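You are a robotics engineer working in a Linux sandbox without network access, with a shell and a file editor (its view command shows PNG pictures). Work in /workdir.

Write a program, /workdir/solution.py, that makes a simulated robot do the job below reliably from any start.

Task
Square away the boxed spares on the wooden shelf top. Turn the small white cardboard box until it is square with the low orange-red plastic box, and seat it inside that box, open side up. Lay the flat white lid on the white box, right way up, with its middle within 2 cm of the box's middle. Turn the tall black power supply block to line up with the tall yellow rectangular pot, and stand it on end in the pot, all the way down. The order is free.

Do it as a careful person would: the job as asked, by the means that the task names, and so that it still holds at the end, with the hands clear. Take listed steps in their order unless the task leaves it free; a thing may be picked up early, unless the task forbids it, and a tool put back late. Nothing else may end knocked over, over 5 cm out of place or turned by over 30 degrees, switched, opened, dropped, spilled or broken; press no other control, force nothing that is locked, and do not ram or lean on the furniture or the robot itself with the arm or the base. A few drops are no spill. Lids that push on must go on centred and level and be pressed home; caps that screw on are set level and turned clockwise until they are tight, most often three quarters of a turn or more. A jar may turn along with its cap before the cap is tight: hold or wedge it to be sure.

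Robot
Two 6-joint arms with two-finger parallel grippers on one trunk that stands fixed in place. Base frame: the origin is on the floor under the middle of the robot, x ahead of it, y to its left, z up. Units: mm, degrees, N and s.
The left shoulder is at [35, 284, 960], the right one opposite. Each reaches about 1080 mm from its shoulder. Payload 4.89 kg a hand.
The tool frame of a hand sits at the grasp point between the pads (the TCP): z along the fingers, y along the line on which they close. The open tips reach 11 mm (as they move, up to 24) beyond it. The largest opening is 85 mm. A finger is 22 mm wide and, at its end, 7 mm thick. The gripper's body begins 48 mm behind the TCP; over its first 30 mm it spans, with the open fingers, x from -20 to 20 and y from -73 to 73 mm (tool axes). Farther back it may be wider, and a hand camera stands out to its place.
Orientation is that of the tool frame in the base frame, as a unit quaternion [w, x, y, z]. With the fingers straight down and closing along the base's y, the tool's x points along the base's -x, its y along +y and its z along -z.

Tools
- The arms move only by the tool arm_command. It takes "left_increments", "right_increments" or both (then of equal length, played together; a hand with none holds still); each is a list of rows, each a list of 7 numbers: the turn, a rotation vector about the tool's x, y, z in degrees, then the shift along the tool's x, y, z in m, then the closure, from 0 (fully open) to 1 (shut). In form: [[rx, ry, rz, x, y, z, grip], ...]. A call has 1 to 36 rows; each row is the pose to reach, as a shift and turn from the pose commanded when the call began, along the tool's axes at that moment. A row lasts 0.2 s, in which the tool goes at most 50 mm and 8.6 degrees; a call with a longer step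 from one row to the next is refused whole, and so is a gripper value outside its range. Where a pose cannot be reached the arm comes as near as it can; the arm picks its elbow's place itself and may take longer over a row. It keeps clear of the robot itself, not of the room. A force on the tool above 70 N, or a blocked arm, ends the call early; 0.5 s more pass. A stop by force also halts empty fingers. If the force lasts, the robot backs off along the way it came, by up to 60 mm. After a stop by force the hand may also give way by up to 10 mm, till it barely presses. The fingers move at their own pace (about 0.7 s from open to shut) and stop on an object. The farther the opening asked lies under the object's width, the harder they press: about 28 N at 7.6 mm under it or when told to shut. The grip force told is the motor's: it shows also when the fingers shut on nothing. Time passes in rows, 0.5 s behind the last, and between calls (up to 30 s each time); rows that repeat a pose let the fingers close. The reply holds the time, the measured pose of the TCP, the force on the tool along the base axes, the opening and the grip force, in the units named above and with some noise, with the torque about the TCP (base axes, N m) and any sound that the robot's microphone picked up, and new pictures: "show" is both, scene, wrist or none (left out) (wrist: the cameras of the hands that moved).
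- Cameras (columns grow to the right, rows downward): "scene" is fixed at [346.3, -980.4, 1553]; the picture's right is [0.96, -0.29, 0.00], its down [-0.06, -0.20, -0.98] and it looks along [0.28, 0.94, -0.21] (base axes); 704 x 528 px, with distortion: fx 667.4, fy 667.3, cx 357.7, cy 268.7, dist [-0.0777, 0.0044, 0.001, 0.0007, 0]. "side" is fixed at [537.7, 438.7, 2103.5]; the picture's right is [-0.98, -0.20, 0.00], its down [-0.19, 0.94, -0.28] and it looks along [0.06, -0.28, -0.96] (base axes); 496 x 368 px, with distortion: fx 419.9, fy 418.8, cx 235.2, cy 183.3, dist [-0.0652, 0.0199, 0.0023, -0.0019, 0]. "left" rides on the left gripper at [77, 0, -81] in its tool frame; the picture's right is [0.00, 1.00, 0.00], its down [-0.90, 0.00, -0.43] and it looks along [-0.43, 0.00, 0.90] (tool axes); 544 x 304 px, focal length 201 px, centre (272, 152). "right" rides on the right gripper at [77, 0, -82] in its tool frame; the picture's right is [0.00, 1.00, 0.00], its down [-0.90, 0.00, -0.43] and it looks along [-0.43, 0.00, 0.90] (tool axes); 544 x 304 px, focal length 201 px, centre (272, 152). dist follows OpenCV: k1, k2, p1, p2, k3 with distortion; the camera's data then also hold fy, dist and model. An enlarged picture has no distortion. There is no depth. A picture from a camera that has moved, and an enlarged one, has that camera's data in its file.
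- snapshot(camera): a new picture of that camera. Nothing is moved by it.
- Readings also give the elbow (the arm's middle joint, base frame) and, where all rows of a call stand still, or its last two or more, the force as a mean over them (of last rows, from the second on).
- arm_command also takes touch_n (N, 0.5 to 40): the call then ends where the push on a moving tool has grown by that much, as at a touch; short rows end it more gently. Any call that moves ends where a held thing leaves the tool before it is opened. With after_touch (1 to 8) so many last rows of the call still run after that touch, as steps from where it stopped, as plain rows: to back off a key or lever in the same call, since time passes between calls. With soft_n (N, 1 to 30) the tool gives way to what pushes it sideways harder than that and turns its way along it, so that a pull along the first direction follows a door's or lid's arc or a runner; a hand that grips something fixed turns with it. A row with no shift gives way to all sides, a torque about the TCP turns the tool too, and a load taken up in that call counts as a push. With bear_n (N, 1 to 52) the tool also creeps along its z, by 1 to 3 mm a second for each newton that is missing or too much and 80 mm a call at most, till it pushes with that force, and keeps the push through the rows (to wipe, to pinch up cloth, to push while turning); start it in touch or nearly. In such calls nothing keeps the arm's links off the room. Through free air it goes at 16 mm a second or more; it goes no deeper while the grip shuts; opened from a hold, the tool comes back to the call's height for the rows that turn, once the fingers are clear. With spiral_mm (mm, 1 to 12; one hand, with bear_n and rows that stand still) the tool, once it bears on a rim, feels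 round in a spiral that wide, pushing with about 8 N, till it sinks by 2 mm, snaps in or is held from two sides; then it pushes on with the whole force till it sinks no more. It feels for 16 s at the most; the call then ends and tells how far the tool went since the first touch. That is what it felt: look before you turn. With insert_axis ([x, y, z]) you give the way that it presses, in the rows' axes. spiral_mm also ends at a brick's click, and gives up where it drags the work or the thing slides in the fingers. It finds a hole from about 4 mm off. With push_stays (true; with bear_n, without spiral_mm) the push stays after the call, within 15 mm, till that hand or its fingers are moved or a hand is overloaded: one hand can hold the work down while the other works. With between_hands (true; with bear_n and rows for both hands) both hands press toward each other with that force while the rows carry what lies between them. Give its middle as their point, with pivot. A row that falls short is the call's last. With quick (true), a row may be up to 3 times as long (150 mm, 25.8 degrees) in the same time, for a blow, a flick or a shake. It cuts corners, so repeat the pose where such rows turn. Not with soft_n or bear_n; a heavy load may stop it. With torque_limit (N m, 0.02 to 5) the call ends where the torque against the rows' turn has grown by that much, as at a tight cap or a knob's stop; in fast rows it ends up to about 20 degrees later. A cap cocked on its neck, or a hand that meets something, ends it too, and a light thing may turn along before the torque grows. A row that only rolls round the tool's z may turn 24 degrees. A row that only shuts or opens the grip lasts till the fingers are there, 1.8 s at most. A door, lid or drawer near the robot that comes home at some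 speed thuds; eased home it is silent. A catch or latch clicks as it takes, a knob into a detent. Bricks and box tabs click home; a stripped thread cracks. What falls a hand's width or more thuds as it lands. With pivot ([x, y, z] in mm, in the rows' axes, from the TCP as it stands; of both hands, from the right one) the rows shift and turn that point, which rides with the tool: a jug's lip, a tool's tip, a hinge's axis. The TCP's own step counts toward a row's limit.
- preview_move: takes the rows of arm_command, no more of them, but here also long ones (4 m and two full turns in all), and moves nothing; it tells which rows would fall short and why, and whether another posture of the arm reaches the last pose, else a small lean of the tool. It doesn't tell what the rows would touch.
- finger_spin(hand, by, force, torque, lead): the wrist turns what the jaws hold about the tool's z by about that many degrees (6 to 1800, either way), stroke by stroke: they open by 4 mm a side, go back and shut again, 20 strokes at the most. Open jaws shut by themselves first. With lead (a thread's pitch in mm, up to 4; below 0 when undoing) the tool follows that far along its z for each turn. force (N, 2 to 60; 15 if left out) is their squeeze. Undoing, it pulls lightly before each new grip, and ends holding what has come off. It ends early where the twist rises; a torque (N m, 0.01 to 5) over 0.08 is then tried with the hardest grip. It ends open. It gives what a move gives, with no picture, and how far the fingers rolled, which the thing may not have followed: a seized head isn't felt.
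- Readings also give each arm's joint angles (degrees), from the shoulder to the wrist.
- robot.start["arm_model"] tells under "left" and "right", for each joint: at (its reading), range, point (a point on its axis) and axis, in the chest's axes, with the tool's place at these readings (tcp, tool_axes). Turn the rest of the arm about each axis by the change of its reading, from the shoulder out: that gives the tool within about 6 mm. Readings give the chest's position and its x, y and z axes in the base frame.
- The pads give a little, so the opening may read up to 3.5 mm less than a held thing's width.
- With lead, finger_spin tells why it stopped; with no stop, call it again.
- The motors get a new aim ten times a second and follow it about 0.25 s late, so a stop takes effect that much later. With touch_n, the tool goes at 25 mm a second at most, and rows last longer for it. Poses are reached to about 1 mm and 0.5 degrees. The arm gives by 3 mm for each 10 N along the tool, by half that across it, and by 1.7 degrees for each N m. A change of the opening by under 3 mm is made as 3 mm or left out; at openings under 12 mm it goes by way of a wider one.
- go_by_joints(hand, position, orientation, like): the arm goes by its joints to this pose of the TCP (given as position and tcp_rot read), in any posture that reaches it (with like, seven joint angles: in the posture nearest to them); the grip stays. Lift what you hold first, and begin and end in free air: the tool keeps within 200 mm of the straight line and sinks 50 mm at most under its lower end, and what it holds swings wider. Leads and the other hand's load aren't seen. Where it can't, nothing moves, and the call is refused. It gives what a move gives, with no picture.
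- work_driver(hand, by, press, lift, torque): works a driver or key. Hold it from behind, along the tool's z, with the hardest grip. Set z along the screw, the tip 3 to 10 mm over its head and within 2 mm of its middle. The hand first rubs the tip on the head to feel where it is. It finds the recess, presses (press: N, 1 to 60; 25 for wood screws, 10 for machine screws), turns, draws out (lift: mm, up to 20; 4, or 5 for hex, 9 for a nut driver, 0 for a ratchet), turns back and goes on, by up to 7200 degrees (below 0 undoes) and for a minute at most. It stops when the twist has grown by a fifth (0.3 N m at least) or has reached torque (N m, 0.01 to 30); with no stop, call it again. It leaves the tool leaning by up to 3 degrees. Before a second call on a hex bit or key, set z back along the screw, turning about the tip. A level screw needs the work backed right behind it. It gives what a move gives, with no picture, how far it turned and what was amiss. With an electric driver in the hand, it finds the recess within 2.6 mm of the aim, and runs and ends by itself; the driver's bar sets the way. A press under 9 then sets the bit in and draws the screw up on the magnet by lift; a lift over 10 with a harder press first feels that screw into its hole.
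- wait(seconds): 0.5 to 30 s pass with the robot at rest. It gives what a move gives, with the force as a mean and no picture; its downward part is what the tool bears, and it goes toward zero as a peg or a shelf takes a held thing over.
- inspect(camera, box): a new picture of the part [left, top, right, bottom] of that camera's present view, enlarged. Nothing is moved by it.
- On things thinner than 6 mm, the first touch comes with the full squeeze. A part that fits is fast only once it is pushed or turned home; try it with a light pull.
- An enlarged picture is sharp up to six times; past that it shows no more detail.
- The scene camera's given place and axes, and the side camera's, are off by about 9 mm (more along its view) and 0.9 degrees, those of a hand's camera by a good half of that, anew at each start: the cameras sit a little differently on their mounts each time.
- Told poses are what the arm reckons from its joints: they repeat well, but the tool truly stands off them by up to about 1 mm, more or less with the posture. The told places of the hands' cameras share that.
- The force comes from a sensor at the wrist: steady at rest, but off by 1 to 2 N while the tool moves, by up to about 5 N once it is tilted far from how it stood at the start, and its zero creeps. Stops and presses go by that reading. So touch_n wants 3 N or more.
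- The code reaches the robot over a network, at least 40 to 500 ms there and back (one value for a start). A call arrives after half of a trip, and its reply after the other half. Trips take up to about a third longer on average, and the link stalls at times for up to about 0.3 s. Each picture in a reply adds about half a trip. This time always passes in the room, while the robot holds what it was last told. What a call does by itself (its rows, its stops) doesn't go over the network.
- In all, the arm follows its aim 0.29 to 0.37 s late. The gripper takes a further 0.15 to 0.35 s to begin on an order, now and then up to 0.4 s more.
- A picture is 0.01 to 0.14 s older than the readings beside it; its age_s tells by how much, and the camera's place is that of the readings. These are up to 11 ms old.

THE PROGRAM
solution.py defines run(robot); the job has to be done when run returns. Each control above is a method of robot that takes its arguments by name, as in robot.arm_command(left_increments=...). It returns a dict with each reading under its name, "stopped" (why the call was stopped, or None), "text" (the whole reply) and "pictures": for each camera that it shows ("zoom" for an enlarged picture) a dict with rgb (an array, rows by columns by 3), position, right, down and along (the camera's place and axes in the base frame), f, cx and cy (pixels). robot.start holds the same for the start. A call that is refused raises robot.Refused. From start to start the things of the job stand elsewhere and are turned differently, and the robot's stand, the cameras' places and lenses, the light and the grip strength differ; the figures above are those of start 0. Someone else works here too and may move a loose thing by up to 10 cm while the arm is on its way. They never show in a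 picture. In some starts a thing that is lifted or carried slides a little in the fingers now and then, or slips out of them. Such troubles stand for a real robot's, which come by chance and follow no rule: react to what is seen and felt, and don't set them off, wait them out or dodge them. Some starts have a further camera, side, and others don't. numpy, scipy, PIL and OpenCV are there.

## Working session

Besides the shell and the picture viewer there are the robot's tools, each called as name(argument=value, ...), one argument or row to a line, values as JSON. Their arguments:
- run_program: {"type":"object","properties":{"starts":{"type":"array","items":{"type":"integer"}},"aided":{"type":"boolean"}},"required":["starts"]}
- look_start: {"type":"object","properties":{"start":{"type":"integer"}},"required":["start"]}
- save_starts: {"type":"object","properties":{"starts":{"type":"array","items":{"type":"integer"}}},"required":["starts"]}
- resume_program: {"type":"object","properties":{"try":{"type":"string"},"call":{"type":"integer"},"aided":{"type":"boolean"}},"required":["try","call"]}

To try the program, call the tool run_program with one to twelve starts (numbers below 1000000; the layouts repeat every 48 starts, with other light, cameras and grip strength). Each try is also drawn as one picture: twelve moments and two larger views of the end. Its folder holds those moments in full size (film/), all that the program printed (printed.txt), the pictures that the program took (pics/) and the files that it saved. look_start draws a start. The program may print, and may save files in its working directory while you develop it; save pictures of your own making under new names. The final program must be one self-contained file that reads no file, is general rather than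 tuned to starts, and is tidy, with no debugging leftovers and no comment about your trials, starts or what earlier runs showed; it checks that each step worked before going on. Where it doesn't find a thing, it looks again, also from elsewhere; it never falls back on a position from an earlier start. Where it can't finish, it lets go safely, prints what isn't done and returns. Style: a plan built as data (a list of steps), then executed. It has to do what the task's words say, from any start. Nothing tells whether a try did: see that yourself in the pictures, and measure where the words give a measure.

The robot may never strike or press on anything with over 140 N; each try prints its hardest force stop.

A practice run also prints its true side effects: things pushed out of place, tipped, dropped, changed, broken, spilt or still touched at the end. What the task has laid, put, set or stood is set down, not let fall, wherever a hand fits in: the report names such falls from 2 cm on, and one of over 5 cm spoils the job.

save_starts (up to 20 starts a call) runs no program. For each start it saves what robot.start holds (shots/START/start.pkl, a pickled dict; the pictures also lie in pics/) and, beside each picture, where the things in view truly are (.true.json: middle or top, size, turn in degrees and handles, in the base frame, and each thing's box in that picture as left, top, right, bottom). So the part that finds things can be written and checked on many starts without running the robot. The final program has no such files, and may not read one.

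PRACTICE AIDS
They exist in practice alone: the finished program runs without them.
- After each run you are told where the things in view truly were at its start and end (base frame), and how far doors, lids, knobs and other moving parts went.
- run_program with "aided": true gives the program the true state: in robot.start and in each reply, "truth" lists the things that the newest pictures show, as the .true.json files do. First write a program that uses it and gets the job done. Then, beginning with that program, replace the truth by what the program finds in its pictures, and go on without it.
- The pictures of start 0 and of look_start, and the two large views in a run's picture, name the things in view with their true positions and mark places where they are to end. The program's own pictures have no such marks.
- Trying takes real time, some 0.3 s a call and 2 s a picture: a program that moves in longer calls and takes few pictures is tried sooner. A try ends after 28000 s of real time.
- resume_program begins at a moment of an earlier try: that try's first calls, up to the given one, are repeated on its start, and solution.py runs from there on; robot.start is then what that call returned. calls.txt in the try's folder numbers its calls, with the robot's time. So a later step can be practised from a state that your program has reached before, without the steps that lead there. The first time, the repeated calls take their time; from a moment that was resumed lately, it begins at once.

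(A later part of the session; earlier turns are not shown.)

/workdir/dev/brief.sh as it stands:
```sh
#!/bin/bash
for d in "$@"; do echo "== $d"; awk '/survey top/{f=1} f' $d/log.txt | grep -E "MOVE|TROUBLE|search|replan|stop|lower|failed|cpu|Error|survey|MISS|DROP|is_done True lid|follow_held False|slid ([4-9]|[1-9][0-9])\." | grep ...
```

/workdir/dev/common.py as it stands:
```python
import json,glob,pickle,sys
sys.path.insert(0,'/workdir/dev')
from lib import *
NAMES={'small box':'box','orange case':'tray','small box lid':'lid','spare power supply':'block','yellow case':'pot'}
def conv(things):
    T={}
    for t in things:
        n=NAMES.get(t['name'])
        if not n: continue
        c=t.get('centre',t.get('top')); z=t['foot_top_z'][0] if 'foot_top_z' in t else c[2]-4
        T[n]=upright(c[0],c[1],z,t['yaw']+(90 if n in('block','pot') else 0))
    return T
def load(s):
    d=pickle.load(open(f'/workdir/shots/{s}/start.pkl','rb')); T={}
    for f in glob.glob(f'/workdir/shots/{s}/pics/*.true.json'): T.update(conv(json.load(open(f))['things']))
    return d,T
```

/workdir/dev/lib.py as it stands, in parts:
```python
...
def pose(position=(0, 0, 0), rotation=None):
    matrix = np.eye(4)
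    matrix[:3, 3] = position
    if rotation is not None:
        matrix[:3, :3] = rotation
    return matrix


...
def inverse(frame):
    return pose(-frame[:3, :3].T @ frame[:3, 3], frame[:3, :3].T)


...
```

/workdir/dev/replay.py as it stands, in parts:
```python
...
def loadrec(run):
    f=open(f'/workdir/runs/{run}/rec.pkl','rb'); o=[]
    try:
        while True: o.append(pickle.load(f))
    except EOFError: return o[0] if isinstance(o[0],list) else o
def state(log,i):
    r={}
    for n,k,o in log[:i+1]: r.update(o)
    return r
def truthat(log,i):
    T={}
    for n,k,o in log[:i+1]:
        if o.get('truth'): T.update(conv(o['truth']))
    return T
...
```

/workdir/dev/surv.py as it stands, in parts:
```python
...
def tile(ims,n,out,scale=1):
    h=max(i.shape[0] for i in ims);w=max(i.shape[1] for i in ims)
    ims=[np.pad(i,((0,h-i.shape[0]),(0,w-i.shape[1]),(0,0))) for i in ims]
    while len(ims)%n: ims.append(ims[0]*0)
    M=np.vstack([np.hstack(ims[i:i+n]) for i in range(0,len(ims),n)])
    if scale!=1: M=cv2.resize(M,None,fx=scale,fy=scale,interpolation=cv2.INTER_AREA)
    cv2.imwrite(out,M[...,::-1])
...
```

View /workdir/runs/023_start0/film.png

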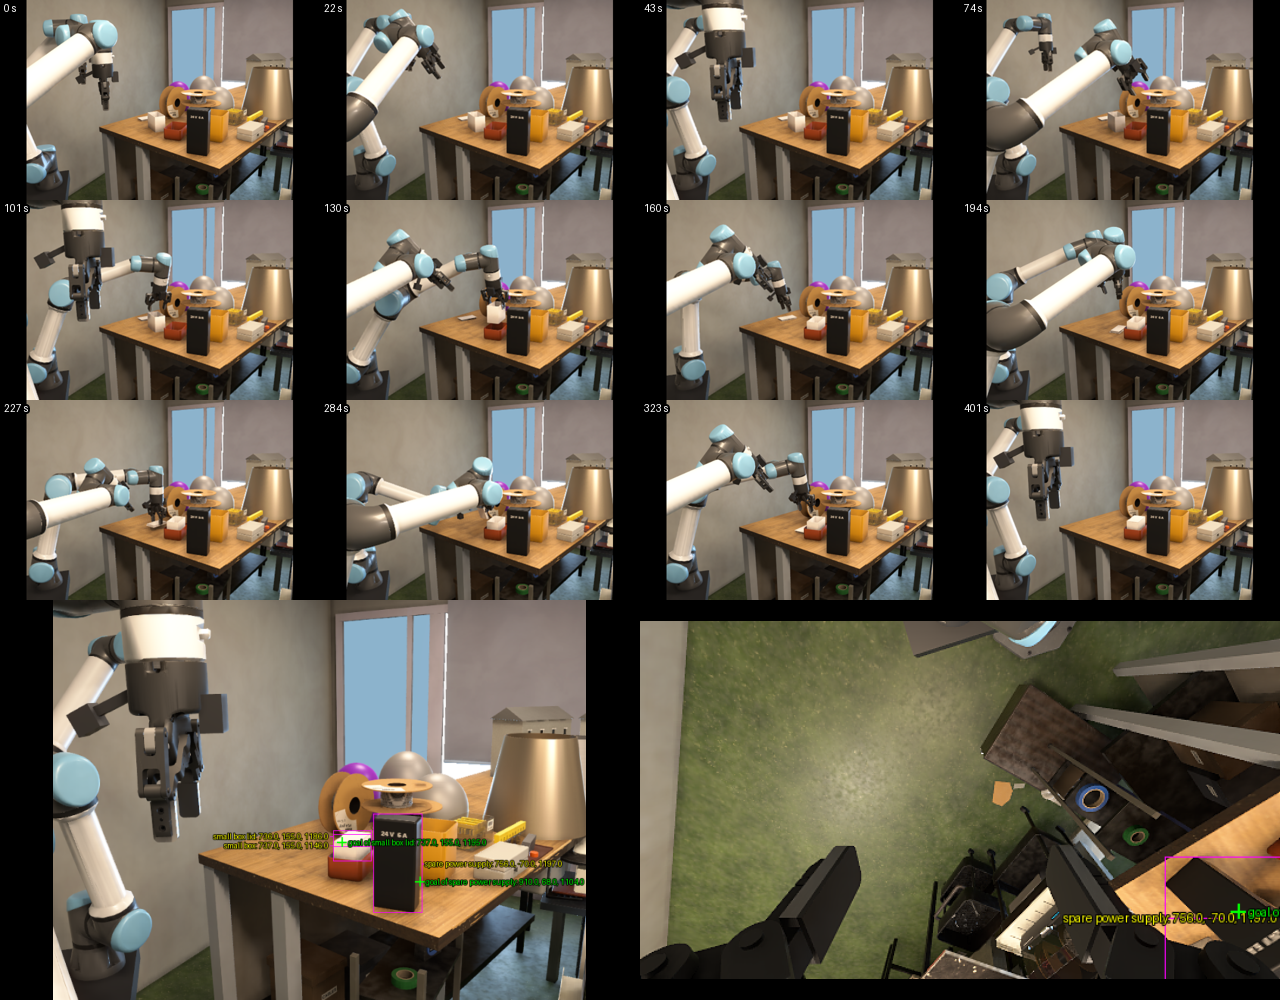

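run_program(
  starts=[12,32,3,7,14,1,20],
  aided=true,
)

```text
start 12: the program ran to its end; ended at 286 s after 158 calls; force stops 0; side effects: white box lid was dropped, not set down; picture: runs/024_start12/film.png
truly, at the start (base frame, mm): small box middle [513.0, -318.0, 1142.0], turned -108.0 degrees; orange case top [565.0, -531.0, 1104.0], turned -14.0 degrees; small box lid middle [690.0, -182.0, 1105.0], turned -30.0 degrees; spare power supply middle [419.0, -715.0, 1197.0], turned -18.0 degrees; yellow case top [546.0, -675.0, 1104.0], turned -6.0 degrees; plastic box middle [565.0, -531.0, 1127.0], turned -14.0 degrees
truly, at the end (base frame, mm): small box middle [566.0, -531.0, 1146.0], turned 166.0 degrees; orange case top [565.0, -531.0, 1104.0], turned -14.0 degrees; small box lid middle [588.0, -480.0, 1130.0], turned -18.0 degrees; spare power supply middle [419.0, -715.0, 1197.0], turned -18.0 degrees; yellow case top [546.0, -675.0, 1104.0], turned -6.0 degrees; plastic box middle [565.0, -531.0, 1127.0], turned -14.0 degrees; storage pot middle [546.0, -675.0, 1165.0], turned -6.0 degrees
lay the lid on the white box: dropped
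Not done: lay the lid on the white box.

start 32: the program ran to its end; ended at 397 s after 310 calls; force stops 0; side effects: none; picture: runs/024_start32/film.png
truly, at the start (base frame, mm): small box middle [543.0, -346.0, 1142.0], turned 126.0 degrees; orange case top [509.0, -534.0, 1104.0], turned -26.0 degrees; small box lid middle [690.0, -162.0, 1105.0], turned -30.0 degrees; spare power supply middle [425.0, -715.0, 1197.0], turned -144.0 degrees; yellow case top [591.0, -695.0, 1104.0], turned -90.0 degrees; plastic box middle [509.0, -534.0, 1127.0], turned -26.0 degrees
truly, at the end (base frame, mm): small box middle [507.0, -537.0, 1146.0], turned 155.0 degrees; orange case top [508.0, -537.0, 1104.0], turned -25.0 degrees; small box lid middle [508.0, -536.0, 1186.0], turned 154.0 degrees; spare power supply middle [425.0, -715.0, 1197.0], turned -144.0 degrees; yellow case top [591.0, -695.0, 1104.0], turned -90.0 degrees; plastic box middle [508.0, -537.0, 1127.0], turned -25.0 degrees; storage pot middle [591.0, -695.0, 1165.0], turned -90.0 degrees
lay the lid on the white box: dropped
lay the lid on the white box: dropped

start 3: the program ran to its end; ended at 277 s after 249 calls; force stops 0; side effects: none; picture: runs/024_start3/film.png
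truly, at the start (base frame, mm): small box middle [624.0, 118.0, 1142.0], turned 46.0 degrees; orange case top [734.0, 66.0, 1104.0], turned -41.0 degrees; small box lid middle [562.0, 357.0, 1105.0], turned 15.0 degrees; spare power supply middle [784.0, -70.0, 1197.0], turned -114.0 degrees; yellow case top [910.0, -3.0, 1104.0], turned -45.0 degrees
truly, at the end (base frame, mm): small box middle [735.0, 66.0, 1146.0], turned -41.0 degrees; orange case top [734.0, 67.0, 1104.0], turned -41.0 degrees; small box lid middle [734.0, 67.0, 1186.0], turned -41.0 degrees; spare power supply middle [784.0, -70.0, 1197.0], turned -114.0 degrees; yellow case top [910.0, -3.0, 1104.0], turned -45.0 degrees
lay the lid on the white box: dropped
lay the lid on the white box: dropped

start 7: the program ran to its end; ended at 630 s after 575 calls; force stops 0; side effects: none; picture: runs/024_start7/film.png
truly, at the start (base frame, mm): small box middle [608.0, 89.0, 1142.0], turned -80.0 degrees; orange case top [767.0, 25.0, 1104.0], turned -33.0 degrees; small box lid middle [655.0, 287.0, 1105.0], turned 15.0 degrees; spare power supply middle [785.0, -165.0, 1197.0], turned 11.0 degrees; yellow case top [915.0, -115.0, 1104.0], turned 131.0 degrees
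truly, at the end (base frame, mm): small box middle [776.0, -3.0, 1146.0], turned -36.0 degrees; orange case top [775.0, 8.0, 1104.0], turned -37.0 degrees; small box lid middle [775.0, -3.0, 1186.0], turned -37.0 degrees; spare power supply middle [785.0, -165.0, 1197.0], turned 11.0 degrees; yellow case top [915.0, -115.0, 1104.0], turned 131.0 degrees
lay the lid on the white box: dropped
lay the lid on the white box: the white lid is not seen as it was
lay the lid on the white box: dropped
lay the lid on the white box: cannot find the white box
lay the lid on the white box: cannot find the white box

start 14: the program ran to its end; ended at 311 s after 236 calls; force stops 0; side effects: none; picture: runs/024_start14/film.png
truly, at the start (base frame, mm): small box middle [645.0, 187.0, 1142.0], turned 30.0 degrees; orange case top [774.0, 133.0, 1104.0], turned 129.0 degrees; small box lid middle [637.0, 448.0, 1105.0], turned 15.0 degrees; spare power supply middle [734.0, -7.0, 1197.0], turned -160.0 degrees; yellow case top [929.0, -2.0, 1104.0], turned 42.0 degrees
truly, at the end (base frame, mm): small box middle [773.0, 134.0, 1146.0], turned -51.0 degrees; orange case top [774.0, 133.0, 1104.0], turned 129.0 degrees; small box lid middle [773.0, 134.0, 1186.0], turned 129.0 degrees; spare power supply middle [734.0, -7.0, 1197.0], turned -160.0 degrees; yellow case top [929.0, -2.0, 1104.0], turned 42.0 degrees
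lay the lid on the white box: dropped
lay the lid on the white box: dropped

start 1: the program ran to its end; ended at 547 s after 412 calls; force stops 0; side effects: none; picture: runs/024_start1/film.png
truly, at the start (base frame, mm): small box middle [617.0, 187.0, 1142.0], turned -15.0 degrees; orange case top [735.0, 101.0, 1104.0], turned 64.0 degrees; small box lid middle [590.0, 379.0, 1105.0], turned 15.0 degrees; spare power supply middle [768.0, -134.0, 1197.0], turned -161.0 degrees; yellow case top [888.0, -28.0, 1104.0], turned 132.0 degrees
truly, at the end (base frame, mm): small box middle [735.0, 100.0, 1146.0], turned 64.0 degrees; orange case top [735.0, 101.0, 1104.0], turned 64.0 degrees; small box lid middle [735.0, 100.0, 1186.0], turned 65.0 degrees; spare power supply middle [768.0, -134.0, 1197.0], turned -161.0 degrees; yellow case top [888.0, -28.0, 1104.0], turned 132.0 degrees
lay the lid on the white box: dropped
lay the lid on the white box: dropped
lay the lid on the white box: the white lid is not seen as it was

start 20: the program ran to its end; ended at 350 s after 310 calls; force stops 0; side effects: none; picture: runs/024_start20/film.png
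truly, at the start (base frame, mm): small box middle [578.0, 212.0, 1142.0], turned 76.0 degrees; orange case top [721.0, 79.0, 1104.0], turned 180.0 degrees; small box lid middle [598.0, 477.0, 1105.0], turned 15.0 degrees; spare power supply middle [822.0, -109.0, 1197.0], turned -102.0 degrees; yellow case top [910.0, 68.0, 1104.0], turned -45.0 degrees
truly, at the end (base frame, mm): small box middle [723.0, 79.0, 1146.0], turned -2.0 degrees; orange case top [724.0, 79.0, 1104.0], turned 178.0 degrees; small box lid middle [723.0, 79.0, 1186.0], turned -2.0 degrees; spare power supply middle [822.0, -109.0, 1197.0], turned -102.0 degrees; yellow case top [910.0, 68.0, 1104.0], turned -45.0 degrees
lay the lid on the white box: the white lid is not seen as it was
lay the lid on the white box: dropped
lay the lid on the white box: dropped
```

```bash
cd /workdir && for d in runs/024_start*; do W=170 dev/brief.sh $d | grep -v "survey\|lower\|MOVE lift box" | head -30; done; rm -rf runs/02[34]*/pics
```

```text
== runs/024_start1
MOVE lift lid  tilt 0 box r t45 b6 z24 l0 h36 e27 c6.2 allow 0
DROP at [27. 37. 37.] -> [ 35. 107. -77.] tilt 180 yaw -0
#155 carry TROUBLE dropped
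#163 check MISS {'lid'} lrsd lid s0.00/125.0 d11.3(59.3 -39.9 -0.7) box s0.95/174.0 d1.0(-1.2 0.8 1.7) ev1.00 alt0.01
#169 check MISS {'lid'} lrsd lid s0.00/137.0 d28.2(60.4 -37.4 -0.7) ev1.00 alt0.04
#173 search lid 0.81 (-2.5 0.0 -0.7)
MOVE lift lid UP tilt 180 None l t35 b46 z24 l0 h22 e54 c7.5 allow 0
MOVE turn over lid UP tilt 180 None r t-45 b50 z24 l112 h93 e73 c10.7 allow 0
MOVE lift lid  tilt 0 box r t30 b0 z24 l0 h36 e32 c3.4 allow 0
DROP at [14. 47. 36.] -> [ 13.  93. -76.] tilt 180 yaw -4
#266 carry TROUBLE dropped
#274 check MISS {'lid'} lrsd lid s0.24/90.0 d1.3(48.5 -28.2 -0.1) box s0.93/176.0 d0.6(-0.6 0.7 0.5) ev1.00 alt0.23
#280 check MISS {'lid'} lrsd lid s0.11/122.0 d2.1(38.1 -20.8 -0.1) ev1.00 alt0.14
#284 search lid 0.83 (-2.8 0.2 -0.1)
MOVE drag lid  tilt 180 None drag left c1.7 allow 0
#300 check MISS {'lid'} lrsd lid s0.50/179.0 d0.7(-2.2 0.3 -0.6) ev0.68 alt0.64
#300 approach TROUBLE the white lid is not seen as it was
MOVE drag lid UP tilt 180 None drag left c1.9 allow 0
MOVE turn over lid UP tilt 180 None r t-45 b50 z24 l112 h93 e73 c12.0 allow 0
MOVE lift lid  tilt 0 box r t30 b0 z24 l0 h36 e32 c4.1 allow 0
#402 is_done True lid true [0. 0. 0.] y1 t0 seen [0.2 0.4 0.3] t0.3
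#410 is_done True lid true [0. 0. 0.] y1 t0 seen [0.2 0.4 0.4] t0.3
cpu 46 pics 261 rss 302
== runs/024_start12
MOVE lift lid  tilt 0 box r t0 b0 z21 l0 h36 e56 c2.1 allow 0
DROP at [  0. -34.  36.] -> [ -8. -55. -52.] tilt 85 yaw -4
#123 carry TROUBLE dropped
#131 check MISS {'lid'} lrsd lid s0.34/55.0 d3.6(-13.1 -17.1 -23.8) box s0.93/156.0 d0.7(0.6 -0.3 1.7) ev1.00 alt0.57
cpu 60 pics 104 rss 274
== runs/024_start14
#83 follow_held True lrssd box s0.92/336.0 d0.7(0.3 1.6 0.3) tray s0.83/201.0 d0.6(-0.3 1.6 0.8) -> (0.3 1.6 0.3) slid 6.5 1.8
#83 replan l t18 b1 z86 l0 h79 e31 c1.5
MOVE lift lid  tilt 0 box l t-15 b4 z24 l0 h36 e33 c2.3 allow 0
DROP at [ 54. -15.  35.] -> [ 53. -14.  12.] tilt 0 yaw -12
#120 carry TROUBLE dropped
#127 check MISS {'lid'} lrs lid s0.01/58.0 d5.9(3.5 0.3 -89.3) box s0.61/154.0 d0.7(0.1 1.3 1.2) ev1.00 alt0.01
#132 check MISS {'lid'} lrd lid s0.08/75.0 d20.2(-3.2 -0.3 -89.3) ev1.00 alt0.07
#136 search lid 0.92 (0.9 0.6 0.9)
MOVE lift lid  tilt 0 box l t-15 b4 z24 l0 h36 e33 c1.1 allow 0
DROP at [ 50. -14.  34.] -> [ 49. -14.  12.] tilt 0 yaw -11
#162 carry TROUBLE dropped
#169 check MISS {'lid'} lrs lid s0.01/54.0 d7.2(-1.9 2.0 -89.3) box s0.63/172.0 d0.7(-0.0 1.4 1.3) ev1.00 alt0.01
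#174 check MISS {'lid'} lrd lid s0.06/72.0 d16.6(-4.8 -1.4 -89.3) ev1.00 alt0.08
#178 search lid 0.93 (-0.2 0.6 1.0)
MOVE lift lid  tilt 0 box l t-15 b4 z24 l0 h36 e33 c1.1 allow 0
#227 is_done True lid true [0. 0. 0.] y0 t0 seen [-0.   0.5 -0.1] t0.3
#234 is_done True lid true [0. 0. 0.] y0 t0 seen [-0.5 -0.5 -0.4] t0.4
cpu 26 pics 148 rss 296
== runs/024_start20
MOVE lift lid  tilt 0 box l t10 b4 z23 l0 h36 e34 c2.2 allow 0
#135 check MISS {'lid'} lrsd lid s0.01/183.0 d1.9(-81.2 -55.8 -0.0) ev0.76 alt0.03
#135 approach TROUBLE the white lid is not seen as it was
#145 check MISS {'lid'} lrssdd lid s0.03/236.0 d3.9(-81.3 -56.9 0.0) box s0.90/132.0 d0.7(1.0 0.2 0.6) ev0.83 alt0.02
#151 check MISS {'lid'} lrsd lid s0.00/256.0 d3.4(-80.4 -48.2 0.0) ev0.80 alt0.00
#155 search lid 0.96 (0.6 0.1 0.5)
MOVE lift lid  tilt 0 box l t10 b4 z23 l0 h36 e34 c2.7 allow 0
DROP at [-39. 110.  34.] -> [-38. 110. -76.] tilt 0 yaw -0
#181 carry TROUBLE dropped
MOVE lift lid  tilt 0 box l t40 b34 z24 l0 h36 e78 c7.4 allow 0
DROP at [-25.  81.  31.] -> [-33.  80. -76.] tilt 0 yaw 1
#212 carry TROUBLE dropped
MOVE lift lid  tilt 0 None l t45 b50 z24 l0 h22 e73 c18.0 allow 0
MOVE lift lid  tilt 0 box l t10 b4 z23 l0 h36 e33 c1.6 allow 0
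#302 is_done True lid true [0. 0. 0.] y0 t0 seen [-0.1 -0.1  0. ] t0.2
#308 is_done True lid true [0. 0. 0.] y0 t0 seen [-0.1 -0.1 -0.1] t0.2
cpu 33 pics 197 rss 316
== runs/024_start3
MOVE lift lid  tilt 0 box l t15 b4 z24 l0 h36 e38 c2.3 allow 0
DROP at [-55.  18.  34.] -> [-55.  19.  12.] tilt 0 yaw 7
#127 carry TROUBLE dropped
#135 check MISS {'lid'} lrsd lid s0.03/66.0 d3.3(5.2 -4.6 -89.1) box s0.59/187.0 d0.7(0.3 -0.6 1.3) ev1.00 alt0.03
#140 check MISS {'lid'} lrd lid s0.02/81.0 d9.9(-0.8 0.9 -89.1) ev1.00 alt0.02
#144 search lid 0.91 (0.2 -1.2 1.6)
MOVE lift lid  tilt 0 box l t10 b4 z23 l0 h36 e27 c1.5 allow 0
DROP at [ 41. -14.  36.] -> [ 42. -14.  12.] tilt 0 yaw 5
#170 carry TROUBLE dropped
#178 check MISS {'lid', 'box'} lrsd lid s0.05/48.0 d3.8(4.7 -3.3 -89.1) box s0.53/187.0 d0.7(0.3 -0.6 1.4) ev1.00 alt0.05
#184 check MISS {'lid', 'box'} lrsd lid s0.01/56.0 d10.6(4.2 -4.9 -89.1) box s0.48/166.0 d0.7(0.4 -0.6 1.3) ev1.00 alt0.00
#188 search lid 0.92 (0.7 -1.3 1.8)
#192 search box 0.86 (1.0 -0.9 1.5)
MOVE lift lid  tilt 0 box l t10 b4 z23 l0 h36 e27 c1.4 allow 0
#239 is_done True lid true [-1.4  0.1  0. ] y0 t0 seen [ 0.9 -0.2  0. ] t0.1
#247 is_done True lid true [-1.4  0.1  0. ] y0 t0 seen [ 0.9 -0.2 -0.1] t0.2
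cpu 28 pics 160 rss 293
== runs/024_start32
MOVE lift lid  tilt 0 box r t0 b0 z21 l0 h36 e54 c2.5 allow 0
DROP at [  8. -90.  63.] -> [  9. -91. -76.] tilt 0 yaw -0
#121 carry TROUBLE dropped
MOVE drag lid  tilt 0 None drag right c1.7 allow 0
MOVE lift lid  tilt 0 box r t0 b0 z21 l0 h36 e78 c7.5 allow 0
DROP at [  5. -48.  36.] -> [   6. -105.  -76.] tilt 180 yaw -0
#169 carry TROUBLE dropped
#177 check MISS {'lid'} lrsd lid s0.10/97.0 d3.2(-19.9 -54.6 0.3) box s0.93/127.0 d0.7(-0.0 -0.3 0.6) ev1.00 alt0.12
#182 check MISS {'lid'} lrd lid s0.04/99.0 d7.3(-25.6 -51.7 0.3) ev1.00 alt0.06
#186 search lid 0.84 (-0.5 0.6 0.3)
MOVE lift lid UP tilt 180 None l t45 b50 z24 l0 h22 e36 c17.3 allow 0
MOVE turn over lid UP tilt 180 None r t40 b48 z24 l118 h99 e62 c9.6 allow 0
MOVE lift lid  tilt 0 box r t0 b0 z21 l0 h36 e81 c1.1 allow 0
#300 is_done True lid true [-0.5 -1.3  0. ] y-1 t0 seen [ 0.2 -0.7  0.2] t0.2
#308 is_done True lid true [-0.5 -1.3  0. ] y-1 t0 seen [ 0.2 -0.8 -0.1] t0.3
cpu 40 pics 190 rss 307
== runs/024_start7
#97 follow_held True lrd box s0.90/179.0 d0.8(0.9 -0.0 -0.0) tray s0.90/104.0 d0.7(-0.3 1.0 0.1) -> (0.9 -0.0 -0.0) slid 5.0 1.9
MOVE lift lid  tilt 0 box l t20 b4 z24 l0 h36 e33 c2.4 allow 0
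DROP at [-45.  30.  36.] -> [-47.  88. -76.] tilt 180 yaw 1
#131 carry TROUBLE dropped
#138 check MISS {'lid'} lrd lid s0.14/81.0 d3.7(-30.2 -48.3 -0.4) box s0.94/148.0 d0.7(-0.5 0.7 0.6) ev1.00 alt0.10
#143 check MISS {'lid'} lrd lid s0.23/97.0 d2.6(-32.9 -46.8 -0.4) ev1.00 alt0.19
#146 search lid 0.89 (-3.5 0.3 -0.4)
MOVE lift lid  tilt 180 box l t40 b48 z24 l0 h36 e67 c9.3 allow 0
#155 approach TROUBLE the white lid is not seen as it was
MOVE lift lid UP tilt 180 None l t10 b40 z23 l0 h22 e57 c7.6 allow 0
MOVE turn over lid UP tilt 180 None l t-45 b50 z24 l112 h93 e92 c10.6 allow 0
MOVE lift lid  tilt 0 box l t20 b4 z24 l0 h36 e33 c2.1 allow 0
DROP at [ 61. -82.  29.] -> [ 61. -82. -76.] tilt 0 yaw 0
#242 carry TROUBLE dropped
MOVE lift lid  tilt 0 box l t15 b40 z24 l0 h36 e27 c6.9 allow 0
#271 follow_held False lrd lid s0.81/131.0 d1.0(-1.3 0.5 -0.1) box s0.02/53.0 d2.4(-10.6 28.9 0.7) -> (-1.3 0.5 -0.1) slid 8.9 15.6
#274 search box 0.70 (-0.4 0.4 0.7)
#277 replan l t31 b48 z26 l0 h36 e44 c6.9
#300 check MISS {'box'} lrd lid s0.91/177.0 d1.0(-0.1 0.2 0.8) box s0.43/59.0 d1.1(-1.4 0.9 0.8) ev0.95 alt0.88
#305 check MISS {'box'} lrd box s0.35/86.0 d1.1(-1.4 0.3 0.9) lid s0.87/192.0 d1.2(-0.0 0.2 1.4) ev0.94 alt0.90
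#308 search box 0.38 (-0.2 0.7 0.8)
#311 check MISS {'box'} lrd box s0.34/86.0 d1.1(-1.3 0.3 0.8) lid s0.87/192.0 d1.2(-0.0 0.2 1.3) ev0.94 alt0.90
#316 search box 0.41 (-0.0 0.8 0.9)
#319 check MISS {'box'} lrd box s0.46/58.0 d0.9(-0.7 0.9 0.8) lid s0.84/192.0 d1.1(-0.1 0.2 1.3) ev0.88 alt0.79
#324 search box 0.46 (-0.1 0.7 0.9)
#327 check MISS {'box'} lrd box s0.41/56.0 d0.8(-1.2 0.5 0.9) lid s0.91/183.0 d1.1(-0.2 0.1 0.9) ev0.94 alt0.80
#332 search box 0.45 (316.3 -81.4 -3.7)
#335 check MISS {'box'} lrd box s0.35/161.0 d1.4(314.7 -82.1 -3.8)
#340 search box 0.76 (0.8 1.0 3.4)
```

```bash
cd /workdir/dev && sed -n '/^#242/,/^#277/p' ../runs/024_start7/log.txt | cut -c1-200; cat > t.py <<'E'
from replay import *
from PIL import Image
log=loadrec('024_start7'); ims=[]
for i in range(250,272):
    n,k,o=log[i]; r=state(log,i); T=truthat(log,i)
    tool=pose(r['left_position'],Rotation.from_quat(r['left_tcp_rot'],scalar_first=True).as_matrix())
    B=inverse(truthat(log,250)['tray'])
    print(i,n,k.get('camera') or [x for x in k if 'incr' in x],r['left_force'],r['left_gripper_width'],(B@tool)[:3,3].round(),*[(x,(B@T[x])[:3,3].round()) for x in('lid','box','tray')])
    if n=='inspect' and i>255: ims.append(cv2.resize(o['pictures']['zoom']['rgb'],(400,260)))
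tile(ims,3,'t.png')
E
python t.py
```

```text
#242 carry TROUBLE dropped
#249 check ok lrd lid s0.93/138.0 d0.7(-0.1 0.5 0.1 y-0.2 t0.0/0) box s0.92/128.0 d0.7(-0.6 0.6 0.6 y0.5 t0.0/0) ev0.68 alt0.66
#249 is_done False lid true [-62.3  81.2 -81. ] y1 t0 seen [ 61.  -81.9 -81.5] t0.0
MOVE lift lid  tilt 0 box l t15 b40 z24 l0 h36 e27 c6.9 allow 0
#255 check ok lrd lid s0.93/150.0 d0.7(-0.3 0.7 0.2 y-0.2 t0.0/0) ev0.70 alt0.65
#259 check ok lrd lid s0.91/121.0 d0.8(-0.4 0.8 0.2 y-0.2 t0.0/0) ev0.69 alt0.31
#267 follow_held True lrrd lid s0.87/111.0 d1.0(-0.4 0.4 -0.0 y-0.0 t0.6/0) box s0.91/101.0 d0.7(-0.7 0.8 0.6 y0.4 t0.0/0) -> (-0.4 0.4 -0.0 y-0.0 t0.6/0) slid 1.0 0.7
#271 follow_held False lrd lid s0.81/131.0 d1.0(-1.3 0.5 -0.1 y-0.4 t16.1/16) box s0.02/53.0 d2.4(-10.6 28.9 0.7 y4.3 t0.0/0) -> (-1.3 0.5 -0.1 y-0.4 t16.1/16) slid 8.9 15.6
#274 search box 0.70 (-0.4 0.4 0.7 y0.4 t0.1/0)
#277 check ok lrd box s0.70/127.0 d0.7(-0.8 0.3 0.7 y0.4 t0.1/0)
250 arm_command ['right_increments'] [0.6, -1.2, -0.1] 75.2 [-76.  80. 182.] ('lid', array([-63.,  81.,   0.])) ('box', array([-1., -1.,  4.])) ('tray', array([0., 0., 0.]))
251 arm_command ['left_increments'] [0.5, -0.9, 0.5] 75.2 [-117.   81.   72.] ('lid', array([-63.,  81.,   0.])) ('box', array([-1., -1.,  4.])) ('tray', array([0., 0., 0.]))
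252 arm_command ['right_increments'] [0.4, -1.1, 0.4] 75.2 [-116.   81.   72.] ('lid', array([-63.,  81.,   0.])) ('box', array([-1., -1.,  4.])) ('tray', array([0., 0., 0.]))
253 inspect left [0.4, -1.1, 0.4] 75.2 [-116.   81.   72.] ('lid', array([-63.,  81.,   0.])) ('box', array([-1., -1.,  4.])) ('tray', array([0., 0., 0.]))
254 inspect right [0.4, -1.1, 0.4] 75.2 [-116.   81.   72.] ('lid', array([-63.,  81.,   0.])) ('box', array([-1., -1.,  4.])) ('tray', array([0., 0., 0.]))
255 inspect side [0.4, -1.1, 0.4] 75.2 [-116.   81.   72.] ('lid', array([-63.,  81.,   0.])) ('box', array([-1., -1.,  4.])) ('tray', array([0., 0., 0.]))
256 arm_command ['left_increments'] [0.5, -0.8, 0.2] 75.2 [-103.   81.   23.] ('lid', array([-63.,  81.,   0.])) ('box', array([-1., -1.,  4.])) ('tray', array([0., 0., 0.]))
257 inspect left [0.5, -0.8, 0.2] 75.2 [-103.   81.   23.] ('lid', array([-63.,  81.,   0.])) ('box', array([-1., -1.,  4.])) ('tray', array([0., 0., 0.]))
258 inspect right [0.5, -0.8, 0.2] 75.2 [-103.   81.   23.] ('lid', array([-63.,  81.,   0.])) ('box', array([-1., -1.,  4.])) ('tray', array([0., 0., 0.]))
259 inspect side [0.5, -0.8, 0.2] 75.2 [-103.   81.   23.] ('lid', array([-63.,  81.,   0.])) ('box', array([-1., -1.,  4.])) ('tray', array([0., 0., 0.]))
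260 arm_command ['left_increments'] [0.6, -0.8, 0.4] 75.2 [-103.   81.   23.] ('lid', array([-63.,  81.,   0.])) ('box', array([-1., -1.,  4.])) ('tray', array([0., 0., 0.]))
261 arm_command ['left_increments'] [0.5, -0.9, 0.4] 60.0 [-103.   80.   23.] ('lid', array([-63.,  81.,   0.])) ('box', array([-1., -1.,  4.])) ('tray', array([0., 0., 0.]))
262 wait [] [0.7, -0.6, 0.3] 60.0 [-103.   80.   23.] ('lid', array([-63.,  81.,   0.])) ('box', array([-1., -1.,  4.])) ('tray', array([0., 0., 0.]))
263 arm_command ['left_increments'] [0.4, -1.1, -0.2] 60.0 [-103.   80.   46.] ('lid', array([-63.,  81.,  22.])) ('box', array([-1., -1.,  4.])) ('tray', array([0., 0., 0.]))
264 inspect left [0.4, -1.1, -0.2] 60.0 [-103.   80.   46.] ('lid', array([-63.,  81.,  22.])) ('box', array([-1., -1.,  4.])) ('tray', array([0., 0., 0.]))
265 inspect right [0.4, -1.1, -0.2] 60.0 [-103.   80.   46.] ('lid', array([-63.,  81.,  22.])) ('box', array([-1., -1.,  4.])) ('tray', array([0., 0., 0.]))
266 inspect right [0.4, -1.1, -0.2] 60.0 [-103.   80.   46.] ('lid', array([-63.,  81.,  22.])) ('box', array([-1., -1.,  4.])) ('tray', array([0., 0., 0.]))
267 inspect side [0.4, -1.1, -0.2] 60.0 [-103.   80.   46.] ('lid', array([-63.,  81.,  22.])) ('box', array([-1., -1.,  4.])) ('tray', array([0., 0., 0.]))
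268 arm_command ['left_increments'] [0.3, -0.1, 1.3] 60.0 [-42.  -1. 141.] ('lid', array([-1., -1., 87.])) ('box', array([ 23., -19.,   4.])) ('tray', array([ 15., -10.,   0.]))
269 inspect left [0.3, -0.1, 1.3] 60.0 [-42.  -1. 141.] ('lid', array([-1., -1., 87.])) ('box', array([ 23., -19.,   4.])) ('tray', array([ 15., -10.,   0.]))
270 inspect right [0.3, -0.1, 1.3] 60.0 [-42.  -1. 141.] ('lid', array([ 0.,  0., 87.])) ('box', array([ 23., -19.,   4.])) ('tray', array([ 15., -10.,   0.]))
271 inspect side [0.3, -0.1, 1.3] 60.0 [-42.  -1. 141.] ('lid', array([ 0.,  0., 87.])) ('box', array([ 23., -19.,   4.])) ('tray', array([ 15., -10.,   0.]))
```

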